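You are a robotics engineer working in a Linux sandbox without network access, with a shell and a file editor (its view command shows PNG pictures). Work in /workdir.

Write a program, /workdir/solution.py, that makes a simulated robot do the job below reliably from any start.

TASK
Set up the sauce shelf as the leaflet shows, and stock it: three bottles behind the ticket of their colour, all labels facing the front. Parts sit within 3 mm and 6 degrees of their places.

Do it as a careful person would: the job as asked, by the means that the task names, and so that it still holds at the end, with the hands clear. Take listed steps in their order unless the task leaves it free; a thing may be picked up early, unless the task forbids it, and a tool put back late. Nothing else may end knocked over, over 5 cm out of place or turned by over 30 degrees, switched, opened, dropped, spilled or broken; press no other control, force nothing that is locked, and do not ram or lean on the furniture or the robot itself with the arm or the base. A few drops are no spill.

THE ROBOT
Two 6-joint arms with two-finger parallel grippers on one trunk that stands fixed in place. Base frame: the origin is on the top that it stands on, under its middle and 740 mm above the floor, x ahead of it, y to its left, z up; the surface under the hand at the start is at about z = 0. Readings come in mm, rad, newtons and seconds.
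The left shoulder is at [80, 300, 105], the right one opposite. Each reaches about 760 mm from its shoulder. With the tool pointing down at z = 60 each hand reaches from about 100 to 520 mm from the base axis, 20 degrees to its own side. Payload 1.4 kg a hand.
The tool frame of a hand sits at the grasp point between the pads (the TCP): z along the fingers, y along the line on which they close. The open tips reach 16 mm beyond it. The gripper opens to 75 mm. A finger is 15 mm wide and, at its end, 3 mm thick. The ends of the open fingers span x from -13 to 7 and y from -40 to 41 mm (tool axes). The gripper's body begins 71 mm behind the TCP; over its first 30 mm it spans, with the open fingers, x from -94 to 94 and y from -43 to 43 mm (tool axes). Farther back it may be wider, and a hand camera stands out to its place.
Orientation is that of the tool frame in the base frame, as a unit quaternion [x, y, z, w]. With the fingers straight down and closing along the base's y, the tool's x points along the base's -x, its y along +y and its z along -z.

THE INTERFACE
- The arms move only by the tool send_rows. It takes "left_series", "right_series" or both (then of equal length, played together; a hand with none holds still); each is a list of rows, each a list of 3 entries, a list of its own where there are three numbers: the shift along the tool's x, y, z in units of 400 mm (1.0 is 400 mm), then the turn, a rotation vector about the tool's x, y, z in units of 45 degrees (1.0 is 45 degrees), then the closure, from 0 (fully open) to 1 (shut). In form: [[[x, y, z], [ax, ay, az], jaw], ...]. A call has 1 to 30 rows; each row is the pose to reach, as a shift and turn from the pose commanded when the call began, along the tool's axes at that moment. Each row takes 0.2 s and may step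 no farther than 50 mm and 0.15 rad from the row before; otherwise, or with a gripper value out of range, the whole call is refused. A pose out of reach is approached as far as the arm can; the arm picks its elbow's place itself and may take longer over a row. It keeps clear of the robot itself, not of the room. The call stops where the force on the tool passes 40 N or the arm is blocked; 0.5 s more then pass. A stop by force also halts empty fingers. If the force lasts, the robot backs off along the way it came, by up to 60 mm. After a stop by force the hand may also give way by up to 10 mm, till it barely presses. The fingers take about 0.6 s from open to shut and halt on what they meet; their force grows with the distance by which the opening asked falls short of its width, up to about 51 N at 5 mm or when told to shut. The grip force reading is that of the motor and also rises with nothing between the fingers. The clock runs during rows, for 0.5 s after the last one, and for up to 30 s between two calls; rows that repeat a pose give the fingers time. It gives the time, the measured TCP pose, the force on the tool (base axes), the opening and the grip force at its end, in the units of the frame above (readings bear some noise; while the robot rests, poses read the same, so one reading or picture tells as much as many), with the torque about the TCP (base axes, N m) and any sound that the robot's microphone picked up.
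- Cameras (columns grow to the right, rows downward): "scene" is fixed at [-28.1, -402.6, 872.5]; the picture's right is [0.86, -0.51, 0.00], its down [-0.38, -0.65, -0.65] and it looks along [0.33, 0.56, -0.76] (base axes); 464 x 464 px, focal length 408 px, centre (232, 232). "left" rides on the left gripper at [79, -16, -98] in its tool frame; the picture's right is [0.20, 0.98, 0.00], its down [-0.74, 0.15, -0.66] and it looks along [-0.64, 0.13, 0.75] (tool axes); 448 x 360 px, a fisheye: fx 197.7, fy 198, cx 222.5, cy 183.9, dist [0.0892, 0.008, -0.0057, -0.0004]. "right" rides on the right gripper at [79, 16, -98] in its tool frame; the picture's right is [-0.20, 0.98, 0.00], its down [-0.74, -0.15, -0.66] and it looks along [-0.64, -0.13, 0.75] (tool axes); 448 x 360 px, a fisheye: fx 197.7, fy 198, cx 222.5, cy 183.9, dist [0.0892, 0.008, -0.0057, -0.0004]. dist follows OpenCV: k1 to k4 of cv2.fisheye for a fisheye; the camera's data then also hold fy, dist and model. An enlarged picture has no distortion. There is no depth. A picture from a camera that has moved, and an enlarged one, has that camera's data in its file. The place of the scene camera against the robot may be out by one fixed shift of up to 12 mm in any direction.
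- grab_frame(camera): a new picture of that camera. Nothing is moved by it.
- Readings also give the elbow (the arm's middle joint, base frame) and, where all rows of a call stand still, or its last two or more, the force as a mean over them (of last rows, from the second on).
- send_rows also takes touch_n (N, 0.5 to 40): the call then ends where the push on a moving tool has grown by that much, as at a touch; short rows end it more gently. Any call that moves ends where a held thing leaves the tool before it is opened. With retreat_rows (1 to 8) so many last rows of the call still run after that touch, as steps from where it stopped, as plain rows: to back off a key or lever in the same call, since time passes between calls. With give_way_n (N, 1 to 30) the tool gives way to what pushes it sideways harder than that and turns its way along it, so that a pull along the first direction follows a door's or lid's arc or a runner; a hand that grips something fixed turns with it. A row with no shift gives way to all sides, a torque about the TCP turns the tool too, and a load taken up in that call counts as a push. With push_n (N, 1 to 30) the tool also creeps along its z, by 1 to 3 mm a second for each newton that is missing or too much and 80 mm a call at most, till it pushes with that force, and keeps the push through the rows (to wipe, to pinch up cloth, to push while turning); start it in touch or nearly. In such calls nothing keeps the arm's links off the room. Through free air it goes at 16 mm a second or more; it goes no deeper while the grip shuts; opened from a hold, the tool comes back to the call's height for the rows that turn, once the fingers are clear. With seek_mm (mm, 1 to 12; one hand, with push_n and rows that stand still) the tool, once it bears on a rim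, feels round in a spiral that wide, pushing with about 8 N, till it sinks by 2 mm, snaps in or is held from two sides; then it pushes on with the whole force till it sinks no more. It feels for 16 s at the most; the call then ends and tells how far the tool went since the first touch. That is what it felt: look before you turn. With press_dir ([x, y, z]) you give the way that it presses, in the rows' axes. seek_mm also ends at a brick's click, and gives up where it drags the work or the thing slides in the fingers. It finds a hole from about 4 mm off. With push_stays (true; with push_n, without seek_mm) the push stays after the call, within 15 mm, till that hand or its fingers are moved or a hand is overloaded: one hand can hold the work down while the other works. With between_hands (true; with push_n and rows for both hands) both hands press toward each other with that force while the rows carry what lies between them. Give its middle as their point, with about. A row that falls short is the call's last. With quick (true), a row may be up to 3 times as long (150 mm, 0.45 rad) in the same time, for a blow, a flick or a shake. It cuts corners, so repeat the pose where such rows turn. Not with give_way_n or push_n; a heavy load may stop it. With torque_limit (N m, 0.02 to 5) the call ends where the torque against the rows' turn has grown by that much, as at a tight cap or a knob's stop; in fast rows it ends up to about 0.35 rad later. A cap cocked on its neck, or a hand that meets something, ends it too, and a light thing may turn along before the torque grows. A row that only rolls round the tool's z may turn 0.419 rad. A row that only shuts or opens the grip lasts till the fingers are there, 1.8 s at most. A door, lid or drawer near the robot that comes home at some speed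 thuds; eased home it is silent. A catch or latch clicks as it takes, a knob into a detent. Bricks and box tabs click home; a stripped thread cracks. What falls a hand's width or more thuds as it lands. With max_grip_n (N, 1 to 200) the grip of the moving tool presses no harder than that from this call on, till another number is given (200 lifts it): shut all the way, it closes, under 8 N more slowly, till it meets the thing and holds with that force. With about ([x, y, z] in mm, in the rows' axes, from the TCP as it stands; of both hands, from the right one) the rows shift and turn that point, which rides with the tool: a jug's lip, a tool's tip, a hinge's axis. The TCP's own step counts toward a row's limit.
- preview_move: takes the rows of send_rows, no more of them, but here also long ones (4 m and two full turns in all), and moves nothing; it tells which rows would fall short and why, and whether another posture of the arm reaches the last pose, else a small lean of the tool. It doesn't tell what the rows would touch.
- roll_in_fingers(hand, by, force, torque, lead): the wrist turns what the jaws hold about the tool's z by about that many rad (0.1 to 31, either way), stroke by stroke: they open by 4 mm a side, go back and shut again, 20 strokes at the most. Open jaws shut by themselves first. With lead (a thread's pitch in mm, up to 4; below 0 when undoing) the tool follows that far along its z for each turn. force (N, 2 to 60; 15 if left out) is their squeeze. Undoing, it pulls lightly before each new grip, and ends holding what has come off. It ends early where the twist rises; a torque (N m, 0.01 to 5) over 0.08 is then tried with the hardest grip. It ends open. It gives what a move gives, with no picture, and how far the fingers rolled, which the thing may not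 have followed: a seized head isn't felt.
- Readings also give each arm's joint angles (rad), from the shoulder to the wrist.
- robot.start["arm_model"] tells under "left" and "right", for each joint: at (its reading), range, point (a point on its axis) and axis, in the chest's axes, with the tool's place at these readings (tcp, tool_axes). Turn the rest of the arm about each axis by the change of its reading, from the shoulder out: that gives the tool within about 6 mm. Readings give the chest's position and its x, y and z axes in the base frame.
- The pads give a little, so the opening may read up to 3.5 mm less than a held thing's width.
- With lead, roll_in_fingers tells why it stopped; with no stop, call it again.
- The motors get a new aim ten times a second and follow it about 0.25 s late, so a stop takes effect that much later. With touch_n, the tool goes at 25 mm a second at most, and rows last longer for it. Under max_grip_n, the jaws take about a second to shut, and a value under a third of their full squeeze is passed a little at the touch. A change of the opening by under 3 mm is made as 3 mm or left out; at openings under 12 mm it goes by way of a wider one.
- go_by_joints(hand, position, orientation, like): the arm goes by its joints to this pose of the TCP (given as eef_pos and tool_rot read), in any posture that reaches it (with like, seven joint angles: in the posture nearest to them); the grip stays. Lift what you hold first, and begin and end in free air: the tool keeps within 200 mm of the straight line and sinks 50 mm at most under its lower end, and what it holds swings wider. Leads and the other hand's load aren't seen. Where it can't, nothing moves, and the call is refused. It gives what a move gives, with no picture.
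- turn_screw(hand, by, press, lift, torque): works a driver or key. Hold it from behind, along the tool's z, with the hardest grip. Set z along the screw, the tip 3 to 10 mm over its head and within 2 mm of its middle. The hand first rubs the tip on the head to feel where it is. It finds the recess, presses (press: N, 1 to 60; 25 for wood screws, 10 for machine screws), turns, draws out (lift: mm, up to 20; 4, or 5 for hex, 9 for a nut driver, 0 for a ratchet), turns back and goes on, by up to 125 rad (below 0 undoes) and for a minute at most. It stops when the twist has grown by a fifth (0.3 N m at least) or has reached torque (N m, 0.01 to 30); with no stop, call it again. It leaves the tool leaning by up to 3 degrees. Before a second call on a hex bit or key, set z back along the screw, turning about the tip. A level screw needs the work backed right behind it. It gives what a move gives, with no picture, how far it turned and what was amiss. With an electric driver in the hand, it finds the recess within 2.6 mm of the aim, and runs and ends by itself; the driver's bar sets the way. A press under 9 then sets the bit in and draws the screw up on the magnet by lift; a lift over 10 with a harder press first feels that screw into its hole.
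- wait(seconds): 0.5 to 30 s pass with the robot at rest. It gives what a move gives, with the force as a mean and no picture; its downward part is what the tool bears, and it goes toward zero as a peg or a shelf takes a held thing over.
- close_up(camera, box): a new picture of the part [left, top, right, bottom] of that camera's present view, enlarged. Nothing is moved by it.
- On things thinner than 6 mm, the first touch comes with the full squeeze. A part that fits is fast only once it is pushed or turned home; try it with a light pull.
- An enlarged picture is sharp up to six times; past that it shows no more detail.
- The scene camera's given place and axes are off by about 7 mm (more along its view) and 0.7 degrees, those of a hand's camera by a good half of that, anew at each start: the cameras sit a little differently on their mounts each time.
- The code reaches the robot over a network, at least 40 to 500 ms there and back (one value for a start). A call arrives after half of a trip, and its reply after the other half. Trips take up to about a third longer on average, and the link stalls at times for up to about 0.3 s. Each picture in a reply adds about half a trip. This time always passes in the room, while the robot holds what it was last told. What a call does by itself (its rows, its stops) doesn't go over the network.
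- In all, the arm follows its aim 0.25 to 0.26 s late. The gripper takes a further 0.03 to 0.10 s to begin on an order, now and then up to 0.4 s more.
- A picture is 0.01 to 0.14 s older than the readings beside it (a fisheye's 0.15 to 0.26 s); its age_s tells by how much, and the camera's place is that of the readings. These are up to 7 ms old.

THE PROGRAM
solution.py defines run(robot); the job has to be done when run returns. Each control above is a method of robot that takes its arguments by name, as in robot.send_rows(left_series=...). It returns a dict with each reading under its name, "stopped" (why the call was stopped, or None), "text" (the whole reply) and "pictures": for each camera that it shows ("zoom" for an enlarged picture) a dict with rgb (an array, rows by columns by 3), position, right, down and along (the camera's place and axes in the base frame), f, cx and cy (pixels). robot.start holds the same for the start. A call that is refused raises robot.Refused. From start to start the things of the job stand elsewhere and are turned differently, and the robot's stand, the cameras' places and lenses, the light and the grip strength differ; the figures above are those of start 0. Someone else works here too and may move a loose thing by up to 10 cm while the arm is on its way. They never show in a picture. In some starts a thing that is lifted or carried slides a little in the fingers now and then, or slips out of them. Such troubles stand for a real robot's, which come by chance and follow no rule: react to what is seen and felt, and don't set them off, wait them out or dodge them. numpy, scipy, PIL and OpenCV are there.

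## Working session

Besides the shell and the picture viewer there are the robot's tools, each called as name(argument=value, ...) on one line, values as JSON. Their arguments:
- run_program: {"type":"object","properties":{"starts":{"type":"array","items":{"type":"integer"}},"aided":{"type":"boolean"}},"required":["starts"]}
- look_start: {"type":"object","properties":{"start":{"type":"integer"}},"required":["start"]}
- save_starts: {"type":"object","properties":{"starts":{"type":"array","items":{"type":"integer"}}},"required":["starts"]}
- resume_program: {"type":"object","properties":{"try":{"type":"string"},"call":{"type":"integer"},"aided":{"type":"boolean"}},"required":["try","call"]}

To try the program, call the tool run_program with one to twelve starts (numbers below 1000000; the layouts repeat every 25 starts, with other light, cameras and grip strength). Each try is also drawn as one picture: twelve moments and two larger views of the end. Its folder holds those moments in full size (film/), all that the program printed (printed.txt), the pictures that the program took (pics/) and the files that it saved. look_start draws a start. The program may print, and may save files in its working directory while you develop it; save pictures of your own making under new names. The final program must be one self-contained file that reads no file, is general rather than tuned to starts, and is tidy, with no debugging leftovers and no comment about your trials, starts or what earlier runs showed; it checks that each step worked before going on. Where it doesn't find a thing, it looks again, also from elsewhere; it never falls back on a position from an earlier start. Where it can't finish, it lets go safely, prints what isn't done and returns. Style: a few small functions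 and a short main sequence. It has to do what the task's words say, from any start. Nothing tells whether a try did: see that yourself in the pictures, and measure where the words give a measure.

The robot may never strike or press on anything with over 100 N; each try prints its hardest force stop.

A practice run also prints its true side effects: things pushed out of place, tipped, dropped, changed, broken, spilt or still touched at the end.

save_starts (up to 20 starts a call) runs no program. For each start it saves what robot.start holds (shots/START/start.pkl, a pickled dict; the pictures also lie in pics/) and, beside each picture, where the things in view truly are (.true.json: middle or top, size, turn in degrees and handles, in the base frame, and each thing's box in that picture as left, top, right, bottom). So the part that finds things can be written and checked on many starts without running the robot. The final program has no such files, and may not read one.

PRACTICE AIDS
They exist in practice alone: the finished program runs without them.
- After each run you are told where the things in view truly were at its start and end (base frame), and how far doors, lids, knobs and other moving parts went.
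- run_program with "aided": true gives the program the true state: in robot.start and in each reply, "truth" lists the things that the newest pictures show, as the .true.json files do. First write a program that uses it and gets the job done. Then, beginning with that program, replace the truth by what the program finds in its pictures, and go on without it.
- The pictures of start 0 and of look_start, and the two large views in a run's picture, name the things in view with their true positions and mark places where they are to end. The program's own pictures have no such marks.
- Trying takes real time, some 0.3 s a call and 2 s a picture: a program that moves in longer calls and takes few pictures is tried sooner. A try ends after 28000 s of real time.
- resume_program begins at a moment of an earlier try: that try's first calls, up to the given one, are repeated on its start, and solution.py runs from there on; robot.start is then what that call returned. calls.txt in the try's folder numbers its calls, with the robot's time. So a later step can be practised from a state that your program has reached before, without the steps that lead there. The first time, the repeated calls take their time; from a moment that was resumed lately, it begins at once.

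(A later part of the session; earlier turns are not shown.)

```bash
cd /workdir && cat src/plan.py src/motion.py
```

```text
from survey import *

# A place is a pose on a parent (None is the bench). Grasps are poses of the tool on a thing, each with
# the width between the pads and the poses that the tool can back off to. A way is a list of poses
# that lead into a place, in its axes. A hold is a grasp at one place, and a leg joins two holds.
Place = namedtuple("Place", "parent local")
Grasp = namedtuple("Grasp", "tool width exits merit")
Hold = namedtuple("Hold", "ease arm grasp place outside way")
Leg = namedtuple("Leg", "pick put")


def kind(thing):
    return thing.shape.name.split()[-1]


def is_round(shape):
    return shape.boxes[0, 6] > 0


def opening_for(thing, grasp, letting_go):
    return grasp.width + (7.0 if letting_go else 15.0) + 10 * (thing.shape is BOARD)


def feet_of(thing):
    """The points with which a thing first meets its place."""
    boxes = thing.shape.boxes
    boxes = boxes[boxes[:, 2] - boxes[:, 5] < (boxes[:, 2] - boxes[:, 5]).min() + 1]
    return np.vstack([boxes[:, :3] + boxes[:, 3:6] * (side, 0, -1) for side in (-1, 1)])


def depth_at(thing, place):
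    """How deep a thing sits in what it stands on."""
    if kind(thing) == "header" and place.parent:
        return POCKET if place.parent.shape is BOARD else RACK_TOP - place.local[2, 3]
    return -feet_of(thing)[0, 2]


def place_of(thing):
    return Place(thing.parent, thing.on_parent)


def pose_of(place):
    return place.parent.T @ place.local if place.parent else place.local


def trial_grasps(shape):
    """Rows of x, z, heading, lean, width and merit."""
    if is_round(shape):
        return [(0, 113, heading, lean, 2 * CAP_RADIUS, 1 - abs(lean - 25) / 300)
                for heading in range(0, 360, 10) for lean in (-30, -20, -10, 0, 10, 20, 30, 35, 40, 45, 50, 60)]
    half, thick, top = shape.boxes[0, 3:6] * [1, 2, 2]
    depths = {"header": (1, 6, 14, 26), "board": (10, 30, 55, 85, 110, 125)}.get(shape.name, (7,))
    by_faces = [(x * half, top - depth, heading, lean, thick, 1 - 0.3 * abs(x) - abs(lean - 15) / 400)
                for x in (-0.88, -0.6, -0.3, 0, 0.3, 0.6, 0.88) if abs(x) * half < half - 10
                for depth in depths for heading in (0, 180) for lean in range(-60, 101, 10)]
    by_edges = [(0, top - depth, heading, lean, 2 * half, 0.4 + depth / 100)
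                for depth in (0, 6) for heading in (-90, 90) for lean in (-10, 0, 10, 20)]
    return by_faces + by_edges * ("ticket" in shape.name)


def exit_along(shape, tool, direction):
    """Where the open hand is clear of a thing after moving that way, if it is not in its own way."""
    poses = pose(np.outer(np.arange(0.0, 125, 10), direction)) @ tool
    hand = np.vstack([PALM, BRACKET * [1, 0, 1, 1]])
    free = (distances(carry(poses, hand[:, :3]), np.eye(4), shape.boxes) - hand[:, 3]).min(1) > 8
    clear = distances(carry(poses, FINGER[:, :3] * [1, 0, 1]), np.eye(4), shape.boxes).min(1) > 10
    clear[:3] = False
    return poses[clear.argmax()] if clear.any() and free[:clear.argmax() + 1].all() else None


def grasps_for(shape):
    """The grasps in which the pads lie well on a thing and the rest of the hand is clear of it."""
    grasps = []
    for x, z, heading, lean, width, merit in trial_grasps(shape):
        tool = pose((x, 0, z), tool_axes(rad(heading), rad(lean)))
        exits = [exit_along(shape, tool, direction) for direction in (-tool[:3, 2], UP, (np.sign(x), 0, 0.2))]
        exits = [T for T in exits if T is not None]
        if exits and distances(at(tool, (0, 0, 8))[None], np.eye(4), shape.boxes) < 1:
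            grasps.append(Grasp(tool, width, np.array((exits * 3)[:3]), merit))
    return grasps


GRASPS = {shape.name: grasps_for(shape) for shape in (DIVIDER, FENCE, BOARD, HEADER, *TICKETS.values(), *BOTTLES.values())}


def load_room(cell, thing, poses):
    """How far a thing at each of these poses stays from the others."""
    points = carry(poses, outline(thing.shape))
    solids = [(t.T, t.shape.boxes) for t in cell.things if t is not thing] + list(cell.bounds.values())
    return np.min([distances(points, T, boxes).min(-1) for T, boxes in solids
                   if (abs(carry(inv(T), poses[:, :3, 3])[:, None] - boxes[:, :3]) < boxes[:, 3:6] + 220).all(2).any()]
                  + [np.full(len(poses), 99.0)], 0)


def way_of(thing, steps):
    """Poses from rows of how far a thing's foot is to the back and up, and how many degrees it leans."""
    foot, steps = pose(feet_of(thing).mean(0)), np.array(steps, float)
    return foot @ pose(np.c_[0 * steps[:, 0], steps[:, :2]], turn(0, rad(steps[:, 2]))) @ inv(foot)


def ways_to(cell, thing, place):
    """The ways into or out of a place that the thing fits through, each with its merit."""
    depth, parent = depth_at(thing, place), place.parent.shape.name if place.parent else None
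    aside = {"board": 14, "fence": -10, "ticket": -5, "header": -16}.get(kind(thing), 0) * np.sign(place.local[0, 0])
    if is_round(thing.shape) and parent:
        ways = [(1 - ahead / 900, [(-ahead, 52, 0), (-ahead, 7, 0), (0, 5, 0)]) for ahead in (0, 8, 45, 95)]
    elif is_round(thing.shape):
        ways = [(1.0, [(0, 128, 0)]), (0.9, [(0, 12, 0)])]
    elif parent is None:
        return [(1.0, np.array([np.eye(4)] * 2))]
    else:
        ways = [(merit, [(aside * (parent != "rack"), depth + up, 0), (0, depth + 4, 0)]) for merit, up in ((1.0, 50), (0.98, 24), (0.9, 9))]
        # Tabs that are nearly out of their slots have room to lean.
        ways += [(0.9 - abs(tilt) / 25, [(0, depth + 11, 1.5 * tilt), (0, depth + 3, tilt), (0, depth - 7, 0.4 * tilt), (0, depth - 14, 0.1 * tilt)])
                 for tilt in (-7, -3.5, 3.5, 7) if thing.shape is BOARD]
    ways = [(merit, way_of(thing, [*steps, (0, 0, 0)])) for merit, steps in ways]
    return [(merit, way) for merit, way in ways if load_room(cell, thing, pose_of(place) @ way[:2 if thing.shape is BOARD else -1]).min() > 1.0]


def reach_ease(arm, tools, exact=True):
    return ramp(arm.ik(tools)[1], *((-0.02, 0.14) if exact else (-0.02, 0.06)))


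def holds_at(cell, thing, place, arm, grasps, letting_go, other_at=None):
    """For each grasp, how easily the hand gets at a thing in a place and moves it in or out."""
    T, ways, holds = pose_of(place), ways_to(cell, thing, place), []
    for _, alike in itertools.groupby(grasps, lambda grasp: grasp.width):
        alike = list(alike)
        tools, exits = np.array([g.tool for g in alike]), np.array([g.exits for g in alike]).swapaxes(0, 1)
        room = Room(cell, arm, opening_for(thing, alike[0], letting_go), skip=[thing],
                    other_at=PARKED[cell.other(arm).side] if other_at is None else other_at)
        best = [Hold(0.0, arm, grasp, place, None, None) for grasp in alike]

        def ease_of(poses, so_far, exact):
            ease = np.minimum(so_far, reach_ease(arm, T @ poses, exact))
            ease[ease > 0] = np.minimum(ease[ease > 0], ramp(room(arm.ik(T @ poses[ease > 0])[0]), -2.0, 4.0))
            return ease

        for merit, way in ways:
            ease = np.array([merit * hold.grasp.merit > hold.ease for hold in best], float)
            for i, step in enumerate(way[::-1]):
                ease = ease_of(step @ tools, ease, i <= letting_go and len(way) < 5)
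            outside = pose(exits[..., :3, 3], way[0, :3, :3] @ exits[..., :3, :3])
            outs = np.array([ease_of(poses, ease, False) * (1 - 0.02 * i) for i, poses in enumerate(outside)])
            best = [max(hold, Hold(merit * hold.grasp.merit * outs[out, i], arm, hold.grasp, place, outside[out, i], way),
                        key=lambda hold: hold.ease) for i, (hold, out) in enumerate(zip(best, outs.argmax(0)))]
        holds += best
    return holds


def joints_at(hold, step):
    return hold.arm.ik(pose_of(hold.place) @ hold.way[step] @ hold.grasp.tool)[0]


def worth(legs):
    """How promising a plan is: every hold should be easy, and the ways few and short."""
    ease = np.prod([hold.ease for leg in legs for hold in leg]) * 0.7 ** (len(legs) - 1)
    return ease and ease * (1 - sum(way_length(*(joints_at(hold, 0) for hold in leg)) for leg in legs) / 9000)


def has_route(cell, thing, leg):
    """Whether the arm can get from where the thing has been lifted to where it starts down."""
    arm, grasp = leg.pick.arm, leg.pick.grasp
    room = Room(cell, arm, grasp.width, Load(thing.shape, inv(grasp.tool)), [thing], PARKED[cell.other(arm).side])
    return route(room, *(joints_at(hold, 0) for hold in leg), cell.rng, (250,)) is not None


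def some_of(cell, holds, count):
    """A varied choice among the better holds."""
    eases = np.array([hold.ease for hold in holds])
    return [holds[i] for i in sorted(np.argsort(-eases * cell.rng.uniform(0, 1, len(holds)) ** 2)[:count]) if eases[i] > 0]


def best_at(cell, thing, place, holds, letting_go, other_at=None, luck=0.1):
    """The best of these holds' grasps for another place: the hold there and the hold that it came from."""
    pairs = [pair for arm, own in ((arm, [h for h in holds if h.arm is arm]) for arm in cell.arms.values())
             for pair in zip(holds_at(cell, thing, place, arm, [h.grasp for h in own], letting_go, other_at), own)]
    return max(pairs, key=lambda pair: pair[0].ease * pair[1].ease * cell.rng.uniform(1 - luck, 1))


def halfway_places(cell, thing):
    """Where a grasp could be changed: the bench for a bottle, a free slot for a ticket, else the air."""
    if kind(thing) == "ticket":
        slots = [(cell.holder, x, 0, HOLDER_TOP) for x in IN_HOLDER] + [(cell.deck, x, TICKET_Y, DECK_TOP) for x in LANES.values()]
        return [Place(parent, flat(x, y, yaw, z)) for parent, x, y, z in slots for yaw in (0, np.pi)
                if all(norm(at(parent.T, (x, y, z)) - t.T[:3, 3]) > 20 for t in cell.named("ticket") if t is not thing)]
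    if is_round(thing.shape):
        spots = np.array([*itertools.product(np.arange(130, 520, 30.0), np.arange(-330, 560, 30.0), [0]), thing.T[:3, 3] * [1, 1, 0]])
        spots, tilts = spots[~taken_by(cell, 45, thing)(spots)], [0]
    else:
        spots, tilts = np.array(list(itertools.product((230, 300, 370), (-120, -40, 40, 120), (130, 170, 220)))), (-25, 0, 25)
    turns = (turn(2, rad(np.arange(0, 360, 15)))[:, None] @ turn(1, rad(tilts))).reshape(-1, 3, 3)
    return [Place(None, T) for T in pose(spots[:, None], turns).reshape(-1, 4, 4)]


def relays(cell, thing, picks, puts):
    """Pairs of legs with a change of grasp between them."""
    picks, puts, places, found = some_of(cell, picks, 40), some_of(cell, puts, 40), halfway_places(cell, thing), []
    poses, in_air = np.array([pose_of(place) for place in places]), kind(thing) not in ("bottle", "ticket")
    promise = np.prod([np.max([h.ease * h.grasp.merit * reach_ease(h.arm, poses @ h.grasp.tool)
                               * reach_ease(h.arm, raised(poses @ h.grasp.tool, 50), False) for h in holds], 0)
                       for holds in (picks, puts)], 0)
    order = np.argsort(-promise * (cell.rng.uniform(0.8, 1, len(poses)) - norm(poses[:, :2, 3] - thing.T[:2, 3]) / 3000))[:1200]
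    if in_air:
        order = order[load_room(cell, thing, poses[order]) > 35]
    for i in order[:70]:
        put, pick = best_at(cell, thing, places[i], picks, True, luck=0.8 if in_air else 0.1)
        if put.ease:
            onward = best_at(cell, thing, places[i], puts, False, joints_at(put, -1) if in_air else None)
            if in_air and onward[0].ease:
                put, _ = best_at(cell, thing, places[i], [pick], True, joints_at(onward[0], -1))
            found.append([Leg(pick, put), Leg(*onward)])
        if sum(worth(legs) > 0.45 * promise.max() for legs in found) > 3:
            break
    return found


def first_with_route(cell, thing, options, least=0.0):
    options = sorted((legs for legs in options if worth(legs) > least), key=worth, reverse=True)
    return next((legs for legs in options[:3] + options[3::6][:4] if all(has_route(cell, thing, leg) for leg in legs)), [])


def plan(cell, thing, places, may_relay=True):
    """The legs that bring a thing to one of the places; none if no way is found."""
    grasps, arms = GRASPS[thing.shape.name], list(cell.arms.values())
    picks = {arm: holds_at(cell, thing, place_of(thing), arm, grasps, False) for arm in arms}
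    puts = {arm: [hold for place in places for hold in holds_at(cell, thing, place, arm, grasps, True)] for arm in arms}
    legs = first_with_route(cell, thing, [[Leg(*holds)] for arm in arms for holds in zip(picks[arm] * len(places), puts[arm])])
    if kind(thing) in ("bottle", "ticket"):
        sides = [(sum(picks.values(), []), sum(puts.values(), []))]
    else:
        sides = [(picks[arm], puts[cell.other(arm)]) for arm in arms]
    for these, those in sides * may_relay:
        least = worth(legs) if legs else 0.0
        if 0.55 * max(hold.ease for hold in these) * max(hold.ease for hold in those) > least:
            legs = first_with_route(cell, thing, relays(cell, thing, these, those), least) or legs
    return legs
from room import *

STIFFNESS = np.array([80.0, 80.0, 80.0, 10.0, 10.0, 10.0]) * 1000
PARKED = {"left": np.array([1.0, -0.3, 1.47, 1.42, 0, 0]), "right": np.array([-1.0, -0.3, 1.47, 1.42, 0, 0])}


class Setback(Exception):
    """A step did not work out."""


def load_of(arm):
    return Load(arm.held.shape, arm.held.on_parent) if arm.held else None


def room_of(cell, arm, skip=()):
    return Room(cell, arm, max(arm.gap, arm.opening), load_of(arm), skip)


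def commands_for(arm, Q):
    """The commands that bring the soft joints to Q, with what the hand carries."""
    commands = Q - arm.error
    if arm.held:
        middle = arm.held.on_parent @ [*arm.held.shape.boxes[0, :3], 1]
        heights = (fk(arm.side, Q[..., None, :] + 1e-4 * np.eye(7, 6, -1)) @ middle)[..., 2]
        commands = commands + WEIGHTS.get(arm.held.shape.name, 0.0) * (heights[..., 1:] - heights[..., :1]) * 1e4 / STIFFNESS
    return commands


def jump(cell, arm, command):
    T = fk(arm.side, command)
    cell.take(cell.robot.go_by_joints(hand=arm.side, position=T[:3, 3].tolist(), like=joints_to(arm.side, command.tolist()),
                                      orientation=Rotation.from_matrix(T[:3, :3]).as_quat().tolist()))
    arm.command = command


def play(cell, arm, commands):
    """Sends commanded joint angles as rows."""
    commands = np.clip(commands, LOW + 0.002, HIGH - 0.002)
    for chunk in np.split(commands, range(22, len(commands), 22)):
        steps = [untwist(T) for T in inv(fk(arm.side, arm.command)) @ fk(arm.side, chunk)]
        rows = [[(x[:3] / 400).tolist(), (x[3:] / rad(45)).tolist(), 1 - arm.opening / 75] for x in steps]
        reply = cell.take(cell.robot.send_rows(**{arm.side + "_series": rows}))
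        arm.command = chunk[-1]
        if reply["stopped"] or "out of reach" in reply["text"]:
            arm.command = np.clip(arm.read, LOW + 0.002, HIGH - 0.002)
            with contextlib.suppress(cell.robot.Refused):
                jump(cell, arm, arm.command)
            raise Setback(f"the {arm.side} arm stopped short ({reply['stopped'] or 'out of reach'})")


def grip(cell, arm, opening, rows=1):
    arm.opening = float(opening)
    play(cell, arm, [arm.command] * rows)


def follow(cell, arm, path, mm=36.0):
    """Moves through joint positions, so many mm a row, with a soft start and end."""
    path = [arm.q, *path]
    dense = np.vstack([np.linspace(a, b, 2 + int(way_length(a, b) / 5)) for a, b in zip(path, path[1:])])
    T = fk(arm.side, dense)
    turned = Rotation.from_matrix((inv(T[:-1]) @ T[1:])[:, :3, :3]).magnitude()
    done = np.r_[0, np.cumsum(np.maximum(norm(np.diff(T[:, :3, 3], axis=0)) / mm, turned / 0.115))]
    count = int(done[-1] + 3)
    pace = np.cumsum(np.minimum(np.minimum(np.arange(count), np.arange(count)[::-1]) * 0.35 + 0.3, 1))
    share = np.r_[pace / pace[-1], 1]
    Q = np.array([np.interp(share * done[-1], done, column) for column in dense.T]).T
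    strain = arm.command - commands_for(arm, arm.q)
    play(cell, arm, commands_for(arm, Q) + strain * (1 - share[:, None]))


def straight(start, end):
    x = untwist(inv(start) @ end)
    return [start @ twist(x * share) for share in np.linspace(0, 1, 2 + int(norm(x[:3]) / 10))[1:]]


def glide(cell, arm, *poses, mm=14.0):
    """Moves the tool along straight lines."""
    poses = [arm.T, *poses]
    Q, margin = arm.ik(np.array([T for a, b in zip(poses, poses[1:]) for T in straight(a, b)]))
    if margin.min() < -0.03:
        raise Setback(f"a pose is out of the {arm.side} arm's reach")
    follow(cell, arm, Q, mm)


def nudge(cell, arm, T, mm=6.0):
    """Moves a short way to T, leaning on the joints' friction as hard as it has taken so far."""
    goal = arm.ik(T)[0]
    free = commands_for(arm, goal)
    command = free + np.clip(arm.command + goal - arm.q - free, -0.035, 0.035)
    play(cell, arm, np.linspace(arm.command, command, 2 + int(way_length(arm.command, command) / mm))[1:])


def settle(cell, arm, T, points=((0, 0, 0), (50, 0, 0)), within=1.0, tries=3):
    """Nudges until these points of the tool are where they are at pose T."""
    for _ in range(tries):
        if (norm(carry(T, points) - carry(arm.T, points)) > within).any():
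            nudge(cell, arm, T)


def travel(cell, arm, q, skip=()):
    path = route(room_of(cell, arm, skip), arm.q, q, cell.rng)
    if path is None:
        raise Setback(f"no free way for the {arm.side} arm")
    follow(cell, arm, path)


def park(cell, arm):
    if abs(arm.read - PARKED[arm.side]).max() > 0.06:
        travel(cell, arm, PARKED[arm.side] + arm.error)


def rise(cell, arm):
    """Takes the arm from where it starts up and back, before anything is known of the bench."""
    pan, start = arm.read[0], fk(arm.side, arm.read)[:3, 3]
    jump(cell, arm, ik(arm.side, pose(start + [0, 0, 45], tool_axes(pan, 0.15)))[0])
    glide(cell, arm, pose(start + [0, 0, 145], tool_axes(pan, 0.65)), mm=30)
    follow(cell, arm, [np.r_[pan, PARKED[arm.side][1:]]])


def viewpoints(cell, arm, point, distance, liking):
    """Free joint positions from which the hand's camera sees a point, the best first."""
    pan = np.arctan2(*(point - BASE[arm.side])[1::-1])
    Q = cell.rng.uniform([pan - 0.9, -1.0, 0.6, 0.2, -0.9, -1.9], [pan + 0.9, 1.2, 2.7, 1.45, 0.9, 1.9], (30000, 6))
    Q = Q[((Q - arm.error > LOW + 0.06) & (Q - arm.error < HIGH - 0.06)).all(1)]
    T = arm.fk(Q)
    eyes = (T @ arm.camera.on_parent)[:, :3, 3]
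    rays, far = point - eyes, norm(point - eyes)
    facing = (T[:, :3, :3] @ [-0.35, 0, 0.937] * rays).sum(1) / far
    score = 10 * facing - abs(far - distance) / 120 + liking(Q, rays / far[:, None])
    Q = Q[np.argsort(-score + 9 * (facing < 0.9))[:400]]
    return Q[room_of(cell, arm)(Q) > 12]


def look_from(cell, arm, point, distance=260, liking=lambda Q, rays: -rays[:, 2]):
    """Takes the hand to where its camera sees the point well."""
    park(cell, cell.other(arm))
    for q in viewpoints(cell, arm, np.asarray(point, float), distance, liking)[:4]:
        path = route(room_of(cell, arm), arm.q, q, cell.rng, (250,))
        if path is not None:
            follow(cell, arm, path)
            return True
    return False
```

```bash
cd /workdir && cat src/shapes.py src/body.py src/belief.py
```

```text
from geo import *

# A shape has boxes (middle, half size, corner radius) that fill it, samples of its edges
# (point, direction, two face normals, kind) and spots (point, colour, weight) of known colour.
Shape = namedtuple("Shape", "name boxes edges spots")
SHARP, SMOOTH, RIM = 0, 1, 2
WHITE, WOOD, RED, DARK, GREEN, YELLOW, BENCH, HOLE = range(8)
UP = np.array([0.0, 0.0, 1.0])


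def box(low, high, radius=0.0):
    return [*np.add(low, high) / 2, *np.subtract(high, low) / 2, radius]


def spots(colour, weight, xs, ys, zs):
    points = list(itertools.product(xs, ys, zs))
    return [[*p, colour, weight / len(points)] for p in points]


def edge(a, b, n1, n2, kind, step):
    length = norm(b - a)
    count = max(1, round(length / step))
    return [[*(a + (b - a) * (i + 0.5) / count), *(b - a) / length, *n1, *n2, kind] for i in range(count)]


def prism(corners, low, high, step, axes=np.eye(3)):
    """Edges of an anticlockwise outline that is drawn out along the third of the axes."""
    points, along = np.asarray(corners, float) @ axes[:2], axes[2]
    sides = np.roll(points, -1, 0) - points
    normals = np.cross(sides / norm(sides)[:, None], along)
    rows = []
    for a, side, n, before in zip(points, sides, normals, np.roll(normals, 1, 0)):
        rows += edge(a + low * along, a + side + low * along, n, -along, SHARP, step)
        rows += edge(a + high * along, a + side + high * along, n, along, SHARP, step)
        if np.cross(before, n) @ along > 0:
            kind = SMOOTH if before @ n > 0.8 else SHARP
            rows += edge(a + low * along, a + high * along, before, n, kind, min(step, (high - low) / 2))
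    return rows


def rectangle(x0, y0, x1, y1):
    return [(x0, y0), (x1, y0), (x1, y1), (x0, y1)]


def arc(x, y, radius, angles):
    return [(x + radius * np.cos(a), y + radius * np.sin(a)) for a in rad(angles)]


def slotted(name, x, y0, y1, top, slots, colours):
    """A block with slots (x, y, length, width) in its top."""
    edges = prism(rectangle(-x, y0, x, y1), 0, top, 9)
    for sx, sy, length, width in slots:
        rim = np.c_[rectangle(sx - length / 2, sy - width / 2, sx + length / 2, sy + width / 2), [top] * 4]
        for a, b in zip(rim, np.roll(rim, -1, 0)):
            edges += edge(a, b, UP, np.cross(b - a, UP) / norm(b - a), RIM, max(3.5, norm(b - a) / 10))
    return Shape(name, np.array([box((-x, y0, 0), (x, y1, top))]), np.array(edges), np.array(colours))


UPRIGHT = np.array([[1.0, 0, 0], [0, 0, 1], [0, -1, 0]])


def plate(name, half, thick, height, tabs, tab_half, tab, colours, corner=0.0, rail=0.0):
    """An upright plate; its origin is in the middle of the edge that it rests on."""
    foot = [(x + dx * tab_half, -dz * tab) for x in tabs for dx, dz in ((-1, 0), (-1, 1), (1, 1), (1, 0))]
    top = [(half, height - rail), (-half, height - rail)]
    if corner:
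        top = arc(half - corner, height - corner, corner, [0, 22, 45, 68, 90])
        top += [(-x, z) for x, z in top[::-1]]
    edges = prism([(-half, 0)] + foot + [(half, 0)] + top, -thick / 2, thick / 2, min(6, half / 8), UPRIGHT)
    edges = [e for e in edges if (e[2] > 3 - tab or not tab) and not (rail and e[2] >= height - rail)]
    if rail:
        edges += prism(rectangle(-half, height - rail, half, height), -2, 2, 6, UPRIGHT)
    boxes = [box((-half, -thick / 2, 0), (half, thick / 2, height))]
    boxes += [box((x - tab_half, -thick / 2, -tab), (x + tab_half, thick / 2, 0)) for x in tabs]
    return Shape(name, np.array(boxes), np.array(edges), np.array(colours))


def ticket(name, colour):
    return plate(name + " ticket", 24, 3, 34, [0], 12, 12, spots(colour, 1, (-18, -9, 0, 9, 18), [0], [31]), corner=3)


def bottle(name, colour):
    around = np.arange(0, 360, 12)
    body = [e for e in prism(arc(0, 0, 25, around), 20, 70, 10) if e[12] == SMOOTH]
    edges = body + prism(arc(0, 0, CAP_RADIUS, around), 103, 118.3, 4)
    colours = spots(colour, 1, (-10, 0, 10), (-10, 0, 10), [118]) + spots(RED, 0.3, [0], [0], (76, 84))
    colours += [[x, y, 118, colour, -0.08] for x, y in arc(0, 0, 27, np.arange(0, 360, 30))]
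    boxes = [box((-r, -r, low), (r, r, high), r) for r, low, high in ((25, 0, 84), (22, 84, 96), (CAP_RADIUS, 96, 118))]
    return Shape(name + " bottle", np.array(boxes), np.array(edges), np.array(colours))


def leaflet():
    slope = pose(R=turn(0, -LEAFLET_LEAN))
    edges = prism(rectangle(-210, 0, 210, 297), -1, 1, 15, UPRIGHT @ slope[:3, :3].T)
    printed = spots(WHITE, 1, np.linspace(-200, 200, 9), [0], (10, 135, 288))
    printed += spots(WHITE, 0.5, (-200, -100, 48, 200), [0], (40, 100, 170))
    printed += spots(GREEN, 0.2, [92], [0], (45, 70, 95)) + spots(YELLOW, 0.2, [124], [0], (45, 70, 95))
    colours = [[*at(slope, s[:3]), *s[3:]] for s in printed]
    colours += spots(WHITE, -1, np.linspace(-200, 200, 9), [-14], [0])
    colours += spots(BENCH, 0.3, (-228, 228), (5, 25), [0])
    steps = np.linspace(0, 297, 11)[:, None] * slope[:3, 2]
    boxes = [box((-212, a[1], 0), (212, 200, b[2])) for a, b in zip(steps, steps[1:])]
    return Shape("leaflet", np.array(boxes), np.array(edges), np.array(colours))


CAP_RADIUS, LEAFLET_LEAN = 18.7, rad(35)
DECK_TOP, RACK_TOP, HOLDER_TOP, POCKET = 36.0, 31.0, 19.0, 14.0
LANES = {"green": -64.0, "yellow": 0.0, "black": 64.0}
HUES = {"green": GREEN, "yellow": YELLOW, "black": DARK}
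DIVIDER_X, DIVIDER_Y, BOARD_Y, FENCE_Y, TICKET_Y = (-96.0, -32.0, 32.0, 96.0), 7.5, 88.7, -73.0, -92.3
ROWS_Y = (59.5, 7.5, -44.5)
IN_RACK = {"divider": (-112.0, -78.0, -44.0, -10.0), "fence": 24.5, "header": 65.5, "board": 109.5}
IN_HOLDER = (-78.0, 0.0, 78.0)

DECK_SLOTS = ([(x, DIVIDER_Y + y, 4, 15) for x in DIVIDER_X for y in (-50, 50)]
              + [(x, y, *size) for x in (-64, 64) for y, size in ((BOARD_Y, (33, 6)), (FENCE_Y, (17, 4)))]
              + [(x, TICKET_Y, 25, 4) for x in LANES.values()])
DECK = slotted("deck", 110, -102.5, 102.5, DECK_TOP, DECK_SLOTS,
               spots(WHITE, 1, (-103, -50, 0, 50, 103), (-82, -20, 30, 96), [DECK_TOP])
               + spots(WHITE, -0.4, (-124, 124), (-80, -30, 30, 80), [DECK_TOP])
               + spots(WHITE, -0.4, (-90, -30, 30, 90), (-116, 116), [DECK_TOP])
               + [[x, y, DECK_TOP, HOLE, 0.06] for x, y, _, _ in DECK_SLOTS])
RACK = slotted("rack", 109.3, -126, 125, RACK_TOP,
               [(x, y, 15, 4) for x in (-50, 50) for y in IN_RACK["divider"]]
               + [(x, IN_RACK[part], *size) for x in (-64, 64) for part, size in (("fence", (17, 4)), ("board", (33, 6)))]
               + [(0, IN_RACK["header"], 205, 13)],
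               spots(WOOD, 1, (-102, 102), (-118, -80, -40, 0, 88, 118), [RACK_TOP])
               + spots(WOOD, 0.3, (-50, 0, 50), [-120], [RACK_TOP])
               + spots(WOOD, -0.5, (-135, 135), (-110, -50, 10, 70), [16])
               + spots(WOOD, -0.3, (-80, 0, 80), [-150], [16]))
HOLDER = slotted("holder", 105.5, -16, 16, HOLDER_TOP, [(x, 0, 25, 4) for x in IN_HOLDER],
                 spots(WOOD, 1, (-100, -45, -33, 33, 45, 100), (-9, 0, 9), [HOLDER_TOP])
                 + spots(BENCH, 0.6, (-100, -39, 39, 100), (-40, 40), [10])
                 + spots(BENCH, 0.3, (-120, 120), [0], [10]))
DIVIDER = plate("divider", 76, 3, 46, (-50, 50), 7, 12, spots(DARK, 0.2, (-65, -30, 0, 30, 65), [0], (15, 35)), corner=10)
FENCE = plate("fence", 100, 3, 40, (-64, 64), 8, 12, spots(RED, 0.2, (-90, -45, 0, 45, 90), [0], [38]), rail=5)
BOARD = plate("board", 97, 5, 150, (-64, 64), 16, 24, spots(BENCH, -0.3, (-85, 0, 85), [0], (60, 135)))
HEADER = plate("header", 102, 12, 50, [], 0, 0, spots(RED, 0.5, (-92, -45, 0, 45, 92), [0], [48]))
TICKETS = {name: ticket(name, colour) for name, colour in HUES.items()}
ANY_TICKET = plate("ticket", 24, 3, 34, [0], 12, 12, spots(WOOD, -0.3, (-15, 0, 15), [0], [28]) + spots(BENCH, -0.3, (-15, 0, 15), [0], [28]), corner=3)
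BOTTLES = {name: bottle(name, colour) for name, colour in HUES.items()}
LEAFLET = leaflet()
WEIGHTS = {"divider": 0.3, "fence": 0.3, "board": 1.2, "header": 0.8, **{b.name: 2.5 for b in BOTTLES.values()}}
from sight import *

PLAY = np.array([0.003, 0.003, 0.003, 0.004, 0.004, 0.004])
JITTER = np.array([0.001, 0.0006, 0.0006, 0.0008, 0.0015, 0.001])


def finger_balls():
    """Spheres (x, y from the pad's face, z, radius) that fill one finger."""
    rows = []
    for h in (-14, -7, 0, 8, 17, 28, 40, 52, 62):
        r = np.interp(h, (-16, 0, 40, 55), (1.6, 3, 7, 14))
        far = np.interp(h, (-16, 28, 47, 55), (-4, -45, -70, -93))
        rows += [(x, r, -h, r) for x in np.linspace(8 - r, far + r, max(2, round((8 - far) / max(9, 1.7 * r))))]
    return np.array(rows)


FINGER = finger_balls()
PALM = np.array([(x, y, -82, 15) for x in (-80, -55, -29, -3) for y in (-30, -10, 10, 30)])
NECK = np.array([(-44, 0, -h, 31) for h in (112, 140, 168)])
BRACKET = np.array([(89, 18, -111, 19), (62, 11, -122, 14), (36, 6, -127, 13), (8, 2, -127, 14)])
LINKS = ((0, 1, 6, 40), (1, 2, 6, 38), (2, 3, 2, 36), (3, 4, 2, 37))
GROUPS = np.cumsum([len(FINGER)] * 2 + [len(PALM), len(NECK), len(BRACKET)] + [n for _, _, n, _ in LINKS[:-1]])


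def balls(side, q, gap):
    """Centres and radii of spheres that fill the arm and its gripper."""
    T, points = chain(side, q)
    finger, mirror = FINGER + [0, gap / 2, 0, 0], np.array([1, -1, 1, 1])
    hand = np.vstack([finger, finger * mirror, PALM, NECK, BRACKET * mirror if side == "left" else BRACKET])
    centres, radii = [carry(T, hand[:, :3])], [hand[:, 3]]
    for a, b, count, radius in LINKS:
        share = np.arange(1, count + 1)[:, None] / count
        centres.append(points[..., a, None, :] * (1 - share) + points[..., b, None, :] * share)
        radii.append(np.full(count, radius))
    return np.concatenate(centres, -2), np.concatenate(radii)


def camera_pose(data):
    axes = Rotation.from_matrix(np.array([data["right"], data["down"], data["along"]]).T)
    return pose(data["position"], axes.as_matrix())


class Arm:
    """What is known of one arm: its readings and, from the belief, where it truly is."""

    def __init__(self, belief, side, start):
        self.belief, self.side, self.held = belief, side, None
        self.offset, self.play = belief.add(rad([0.6, 0.6, 0.7, 2.8, 2.3, 2.3])), belief.add(PLAY)
        self.base = belief.add(np.full(3, 3.0))
        # The readings are about right for the TCP straight ahead, whatever the wrist's errors.
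        ahead = ik(side, pose(BASE[side] + [340, 0, 120], DOWN))[0]
        self.lever = -DOWN @ jacobian(side, ahead)[:3] * [0, 0, 0, 1, 1, 1]
        self.read = joints_of(side, start[side + "_joint angles"])
        self.command, self.opening = self.read, 75.0
        self.take(start)
        mount = inv(fk(side, self.read)) @ camera_pose(start["pictures"][side])
        self.camera = Frame(belief, self, mount, spread(5, 0.45))

    def take(self, reply):
        read = joints_of(self.side, reply[self.side + "_joint angles"])
        moved = abs(read - self.read).max()
        if moved > 0.0015:
            keep = np.exp(-moved / 0.25)
            self.belief.fade(self.play, keep, np.hypot(PLAY * np.sqrt(1 - keep ** 2), JITTER))
            self.belief.fade(self.offset, 1.0, np.full(6, 0.0008 * np.sqrt(moved)))
        self.read, self.gap = read, reply[self.side + "_finger_gap"]

    @property
    def error(self):
        return self.belief.x[self.offset] + self.belief.x[self.play]

    @property
    def q(self):
        return self.read + self.error

    @property
    def shift(self):
        return self.belief.x[self.base] + self.lever @ self.belief.x[self.offset]

    @property
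    def T(self):
        return self.fk(self.q)

    def fk(self, q):
        return pose(self.shift) @ fk(self.side, q)

    def ik(self, T):
        q, margin = ik(self.side, pose(-self.shift) @ T)
        read = q - self.belief.x[self.offset]
        return q, np.minimum(margin + 0.04, np.minimum(read - LOW, HIGH - read).min(-1))

    def balls(self, q, gap):
        centres, radii = balls(self.side, q, gap)
        return centres + self.shift, radii

    def screws(self):
        S = np.zeros((6, len(self.belief.x)))
        S[:, self.offset] = S[:, self.play] = adjoint(self.T) @ jacobian(self.side, self.q)
        S[:3, self.offset] += self.lever
        S[:3, self.base] = np.eye(3)
        return S


SEATED = spread((0.4, 0.4, 0.2), (1.5, 0.1, 0.3))


def on_bench(mm, degrees):
    return spread((mm, mm, 1.5), (0.15, 0.15, degrees))


class Cell:
    """The work cell as far as it is known, and the cameras that tell about it."""

    def __init__(self, robot):
        self.robot, self.belief, self.rng = robot, Belief(), np.random.default_rng(1)
        self.arms = {side: Arm(self.belief, side, robot.start) for side in BASE}
        self.cameras = {side: arm.camera for side, arm in self.arms.items()}
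        self.cameras["scene"] = Frame(self.belief, None, camera_pose(robot.start["pictures"]["scene"]), spread(10, 0.8))
        for camera in self.cameras.values():
            camera.white = np.full(3, 200.0)
        self.lenses = {name: Picture(robot.start["pictures"][name], camera) for name, camera in self.cameras.items()}
        self.things, self.bounds = [], {}

    def add(self, shape, parent, local, sigma):
        self.things.append(Frame(self.belief, parent, local, sigma, shape))
        return self.things[-1]

    def take(self, reply):
        for arm in self.arms.values():
            arm.take(reply)
        return reply

    def snap(self, name, box=None):
        reply = self.robot.grab_frame(camera=name) if box is None else self.robot.close_up(camera=name, box=box)
        picture = Picture(reply["pictures"][name if box is None else "zoom"], self.cameras[name])
        picture.name, picture.read = name, self.arms[name].read if name in self.arms else None
        for side, arm in self.arms.items():
            picture.mask(BASE[side] + np.array([[0, 0, 20], [0, 0, 110]]), np.array([60.0, 60.0]))
            centres, radii = arm.balls(arm.q, arm.gap)
            for i, group in enumerate(np.split(np.arange(len(radii)), GROUPS)):
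                if side != name or i < 4:
                    picture.mask(centres[group], radii[group] + (1.5 if side == name else 10))
        return picture

    def zoom(self, name, points):
        """A picture that is enlarged as far as it can be with these points in it."""
        lens = self.lenses[name]
        uv, size = lens.project(carry(inv(lens.camera.T), points)), np.array(lens.rgb.shape[1::-1])
        low, high = np.clip(uv.min(0) - 12, 0, size - 60), np.clip(uv.max(0) + 12, 60, size)
        side = max(*(high - low), 76)
        corner = np.clip((low + high - side) / 2, 0, size - side).astype(int)
        return self.snap(name, [*corner.tolist(), *(corner + int(side)).tolist()] if side < 300 else None)

    def other(self, arm):
        return next(other for other in self.arms.values() if other is not arm)

    def remove(self, thing):
        self.things = [t for t in self.things if t not in self.family(thing)]

    def named(self, *words):
        return [t for t in self.things if any(word in t.shape.name for word in words)]

    def family(self, thing):
        """A thing and all that sits on it."""
        return [thing] + [t for child in self.things if child.parent is thing for t in self.family(child)]

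    def spots_of(self, thing):
        return np.vstack([np.c_[carry(inv(thing.T) @ t.T, t.shape.spots[:, :3]), t.shape.spots[:, 3:]]
                          for t in self.family(thing)])

    def match(self, picture, thing, whole=False):
        """Looks for a thing, or for it and all on it, near where it is believed to be."""
        C, A = self.belief.between(picture.camera, thing)
        doubt = root(A @ self.belief.P @ A.T + np.diag(spread(0.5, 0.1) ** 2))
        back = inv(thing.T)
        around = {t: back @ t.T for t in self.things}
        S = self.spots_of(thing)
        S, starts = S[picture.shows(picture.project(carry(C, S[:, :3])))], [(C, doubt)]
        if norm(doubt[:3]).max() > 7:
            starts += [(C, doubt / 2)] + [match_colours(picture, S, C, doubt, self.rng) for _ in range(len(S) > 12)]
        matches = [match_edges(picture, self.family(thing) if whole else [thing], *start, around, self.rng) for start in starts]
        return max(matches, key=lambda match: match.share * match.count ** 0.2)

    def locate(self, picture, thing, whole=False, share=0.6, count=20):
        """Refines the belief by a thing's edges in a new picture; tells whether they were found."""
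        match = self.match(picture, thing, whole)
        if match.count < count or match.share < share:
            return False
        self.belief.update(picture.camera, thing, match.C, match.H, match.b)
        picture.T = picture.camera.T
        return True
from shapes import *


def spread(mm, degrees):
    return np.r_[np.broadcast_to(mm, 3), rad(np.broadcast_to(degrees, 3))]


class Belief:
    """One Kalman filter for all that is uncertain: joint errors, camera mounts and the things' poses."""

    def __init__(self):
        self.x, self.P = np.zeros(0), np.zeros((0, 0))

    def add(self, sigma):
        part = slice(len(self.x), len(self.x) + len(sigma))
        self.x, self.P = np.pad(self.x, (0, len(sigma))), np.pad(self.P, (0, len(sigma)))
        self.fade(part, 0.0, sigma)
        return part

    def fade(self, part, keep, sigma):
        """Keeps this share of what is known of a part, and adds new doubt: spreads, or a root of a covariance."""
        sigma = np.diag(sigma) if np.ndim(sigma) == 1 else sigma
        self.x[part] *= keep
        self.P[part] *= keep
        self.P[:, part] *= keep
        self.P[part, part] += sigma @ sigma.T

    def between(self, viewer, thing):
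        """The thing's pose in the viewer's frame, and its twist per unit of the state."""
        T = thing.T
        return inv(viewer.T) @ T, adjoint(inv(T)) @ (thing.screws() - viewer.screws())

    def update(self, viewer, thing, C, H, b):
        """Takes in a measurement: information H and gradient b of the pose near C."""
        start = self.x.copy()
        for _ in range(3):
            now, A = self.between(viewer, thing)
            off = untwist(inv(C) @ now) + A @ (start - self.x)
            gain = self.P @ A.T @ np.linalg.inv(np.eye(6) + H @ A @ self.P @ A.T)
            self.x = start + gain @ (b - H @ off)
        self.P = self.P - gain @ H @ A @ self.P
        self.P = (self.P + self.P.T) / 2


class Frame:
    """A pose on a parent frame (None is the bench), with a correction kept in the belief."""

    def __init__(self, belief, parent, local, sigma, shape=None):
        self.belief, self.shape, self.part = belief, shape, belief.add(sigma)
        self.parent, self.local, self.labelled = parent, local, False

    def put(self, parent, local, sigma):
        self.parent, self.local = parent, local
        self.belief.fade(self.part, 0.0, sigma)

    def doubt(self, sigma):
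        self.put(self.parent, self.on_parent, sigma)

    @property
    def on_parent(self):
        return self.local @ twist(self.belief.x[self.part])

    @property
    def T(self):
        return self.parent.T @ self.on_parent if self.parent else self.on_parent

    def screws(self):
        S = self.parent.screws() if self.parent else np.zeros((6, len(self.belief.x)))
        S[:, self.part] = adjoint(self.T)
        S[:3, self.part][:, :3] = (self.parent.T @ self.local if self.parent else self.local)[:3, :3]
        return S
```

```bash
cd /workdir && cat build.py tmp/recorder.py tmp/resume.py && python build.py dev && wc solution.py
```

```text
"""Concatenates src/*.py into solution.py.  python build.py [dev main_module]"""
import re, sys
ORDER = "geo shapes belief sight body label room motion survey plan handle job".split()
import os
def text(name):
    s = open(f"/workdir/src/{name}.py").read()
    return re.sub(r"^from (%s) import \*\n+" % "|".join(ORDER), "", s, flags=re.M).rstrip() + "\n"
parts = [text(n) for n in ORDER if os.path.exists(f"/workdir/src/{n}.py")]
head = open("/workdir/src/head.txt").read() if os.path.exists("/workdir/src/head.txt") else ""
out = head + "\n\n".join(parts)
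if len(sys.argv) > 1:
    out += "\n\n" + open("/workdir/tmp/recorder.py").read()
    for extra in sys.argv[2:]:
        out += "\n\n" + open(extra).read()
open("/workdir/solution.py", "w").write(out)
print(len(out.splitlines()), "lines")
# ---- development only
import pickle as _pk, time as _tm, sys as _sys, traceback as _tb
_LOG = open("log.pkl", "wb")
_N = [0, 0.0]
_SAY = open("say.txt", "w")
def _state(cell):
    ix = {id(t): i for i, t in enumerate(cell.things)}
    fr = lambda f: dict(part=f.part, local=f.local, name=f.shape.name if f.shape else None, white=getattr(f, "white", None),
                        extra={k: v for k, v in vars(f).items() if k not in ("belief", "shape", "part", "parent", "local", "white")},
                        parent=None if f.parent is None else getattr(f.parent, "side", ix.get(id(f.parent))))
    return dict(x=cell.belief.x.copy(), P=cell.belief.P.copy(), things=[fr(t) for t in cell.things], cams={k: fr(c) for k, c in cell.cameras.items()},
                bounds=dict(cell.bounds), arms={s: dict(read=a.read, gap=a.gap, command=a.command, opening=a.opening, held=ix.get(id(a.held))) for s, a in cell.arms.items()})
def _dump(**k):
    _pk.dump(dict(k, call=_N[0], clock=_N[1]), _LOG); _LOG.flush()
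def say(*a):
    a = [str(x).replace("np.float64", "").replace("array", "") for x in a]
    print(f"[{_N[0]} {_N[1]:.0f}s c{_tm.process_time():.0f}]", *a, flush=True, file=_SAY)
def mark(cell):
    _dump(kind="mark", state=_state(cell)); say("MARK")
class _Rec:
    def __init__(s, robot):
        s.r, s.start, s.Refused, s.last = robot, robot.start, robot.Refused, None
        _dump(kind="start", reply=dict(robot.start))
    def __getattr__(s, name):
        def call(**k):
            _N[0] += 1
            r = getattr(s.r, name)(**k); _N[1] = r.get("clock", _N[1]); s.last = r
            _dump(kind="call", name=name, args=k, reply={a: b for a, b in r.items() if a != "pictures"})
            if r.get("stopped") or "out of reach" in r["text"]: say("STOP", r.get("stopped"), [l for l in r["text"].split("\n") if "reach" in l])
            if "sound" in r["text"] or "heard" in r["text"]: say("SOUND", [l for l in r["text"].split("\n") if "sound" in l or "heard" in l])
            return r
        return call
_init, _snap, _locate, _match = Cell.__init__, Cell.snap, Cell.locate, Cell.match
def _i(s, robot): _init(s, _Rec(robot)); _CELL.append(s)
_CELL = []
def _s(s, name, box=None):
    p = _snap(s, name, box); r = s.robot.last
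    _dump(kind="snap", cam=name, box=box, data=r["pictures"][name if box is None else "zoom"], truth=r.get("truth"), state=_state(s), by=[f.name for f in _tb.extract_stack()[-5:-1]])
    return p
def _m(s, *a, **k): s.last = _match(s, *a, **k); return s.last
def _l(s, picture, thing, *a, **k):
    before = inv(picture.camera.T) @ thing.T; ok = _locate(s, picture, thing, *a, **k); e = untwist(inv(before) @ inv(picture.camera.T) @ thing.T)
    say("   locate", thing.shape.name, "ok" if ok else "NO", s.last.count, round(s.last.share, 2), e[:3].round(1), np.degrees(e[3:]).round(1)); return ok
Cell.__init__, Cell.snap, Cell.locate, Cell.match = _i, _s, _l, _m
np.set_printoptions(precision=2, suppress=True, linewidth=200)
def _wrap(run):
    def go(robot):
        try: run(robot)
        except Exception as e: say('CRASH', _tb.format_exc())
        finally:
            if _CELL:
                _dump(kind="end", state=_state(_CELL[0]))
                for t in _CELL[0].things: say("END", t.shape.name, t.T[:3, 3].round(1), round(np.degrees(yaw_of(t.T)), 1))
    return go
if "run" in globals(): run = _wrap(run)
"""python tmp/resume.py RUN CALL [extra.py]: dev build that goes on from the mark at that call."""
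import sys,pickle,base64,zlib,subprocess,glob,numpy as np
run=glob.glob(f'/workdir/runs/{sys.argv[1]}')[0]; L=[]
with open(run+'/log.pkl','rb') as f:
    try:
        while True: L.append(pickle.load(f))
    except (EOFError,pickle.UnpicklingError): pass
marks=[l for l in L if l['kind']=='mark']; print('marks',[l['call'] for l in marks])
m=[l for l in marks if l['call']==int(sys.argv[2])][0]; start=dict(L[0]['reply']); start.pop('truth',None)
start['pictures']={k:dict(p,rgb=np.zeros_like(p['rgb'])) for k,p in start['pictures'].items()}
blob=base64.b64encode(zlib.compress(pickle.dumps((start,m['state'],m['call'])))).decode()
open('/workdir/tmp/_resume.py','w').write(f'''
import base64 as _b, zlib as _z
def _restore(robot):
    start, S, _N[0] = _pk.loads(_z.decompress(_b.b64decode("{blob}")))
    class R:
        Refused = robot.Refused
        def __getattr__(s, n): return getattr(robot, n)
    r = R(); r.start = start; c = Cell(r)
    SH = {{s.name: s for s in [DECK, RACK, HOLDER, DIVIDER, FENCE, BOARD, HEADER, ANY_TICKET, *TICKETS.values(), *BOTTLES.values()]}}
    c.belief.x, c.belief.P, c.bounds = S["x"].copy(), S["P"].copy(), dict(S["bounds"])
    for d in S["things"]:
        f = Frame(Belief(), None, d["local"], np.zeros(6), SH[d["name"]]); f.belief, f.part = c.belief, d["part"]; vars(f).update(d["extra"]); c.things.append(f)
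    for f, d in zip(c.things, S["things"]): f.parent = None if d["parent"] is None else c.arms[d["parent"]] if isinstance(d["parent"], str) else c.things[d["parent"]]
    for k, d in S["cams"].items(): c.cameras[k].white, c.cameras[k].local = d["white"], d["local"]
    for k, d in S["arms"].items(): a = c.arms[k]; vars(a).update(d); a.held = None if d["held"] is None else c.things[d["held"]]
    c.deck, c.rack, c.holder = (next(t for t in c.things if t.shape is sh) for sh in (DECK, RACK, HOLDER))
    return c
def run(robot): set_up(_restore(robot))
run = _wrap(run)
''')
subprocess.run(['python','/workdir/build.py','dev','/workdir/tmp/_resume.py',*sys.argv[3:]])
2001 lines
 2001 12713 96201 solution.py
```

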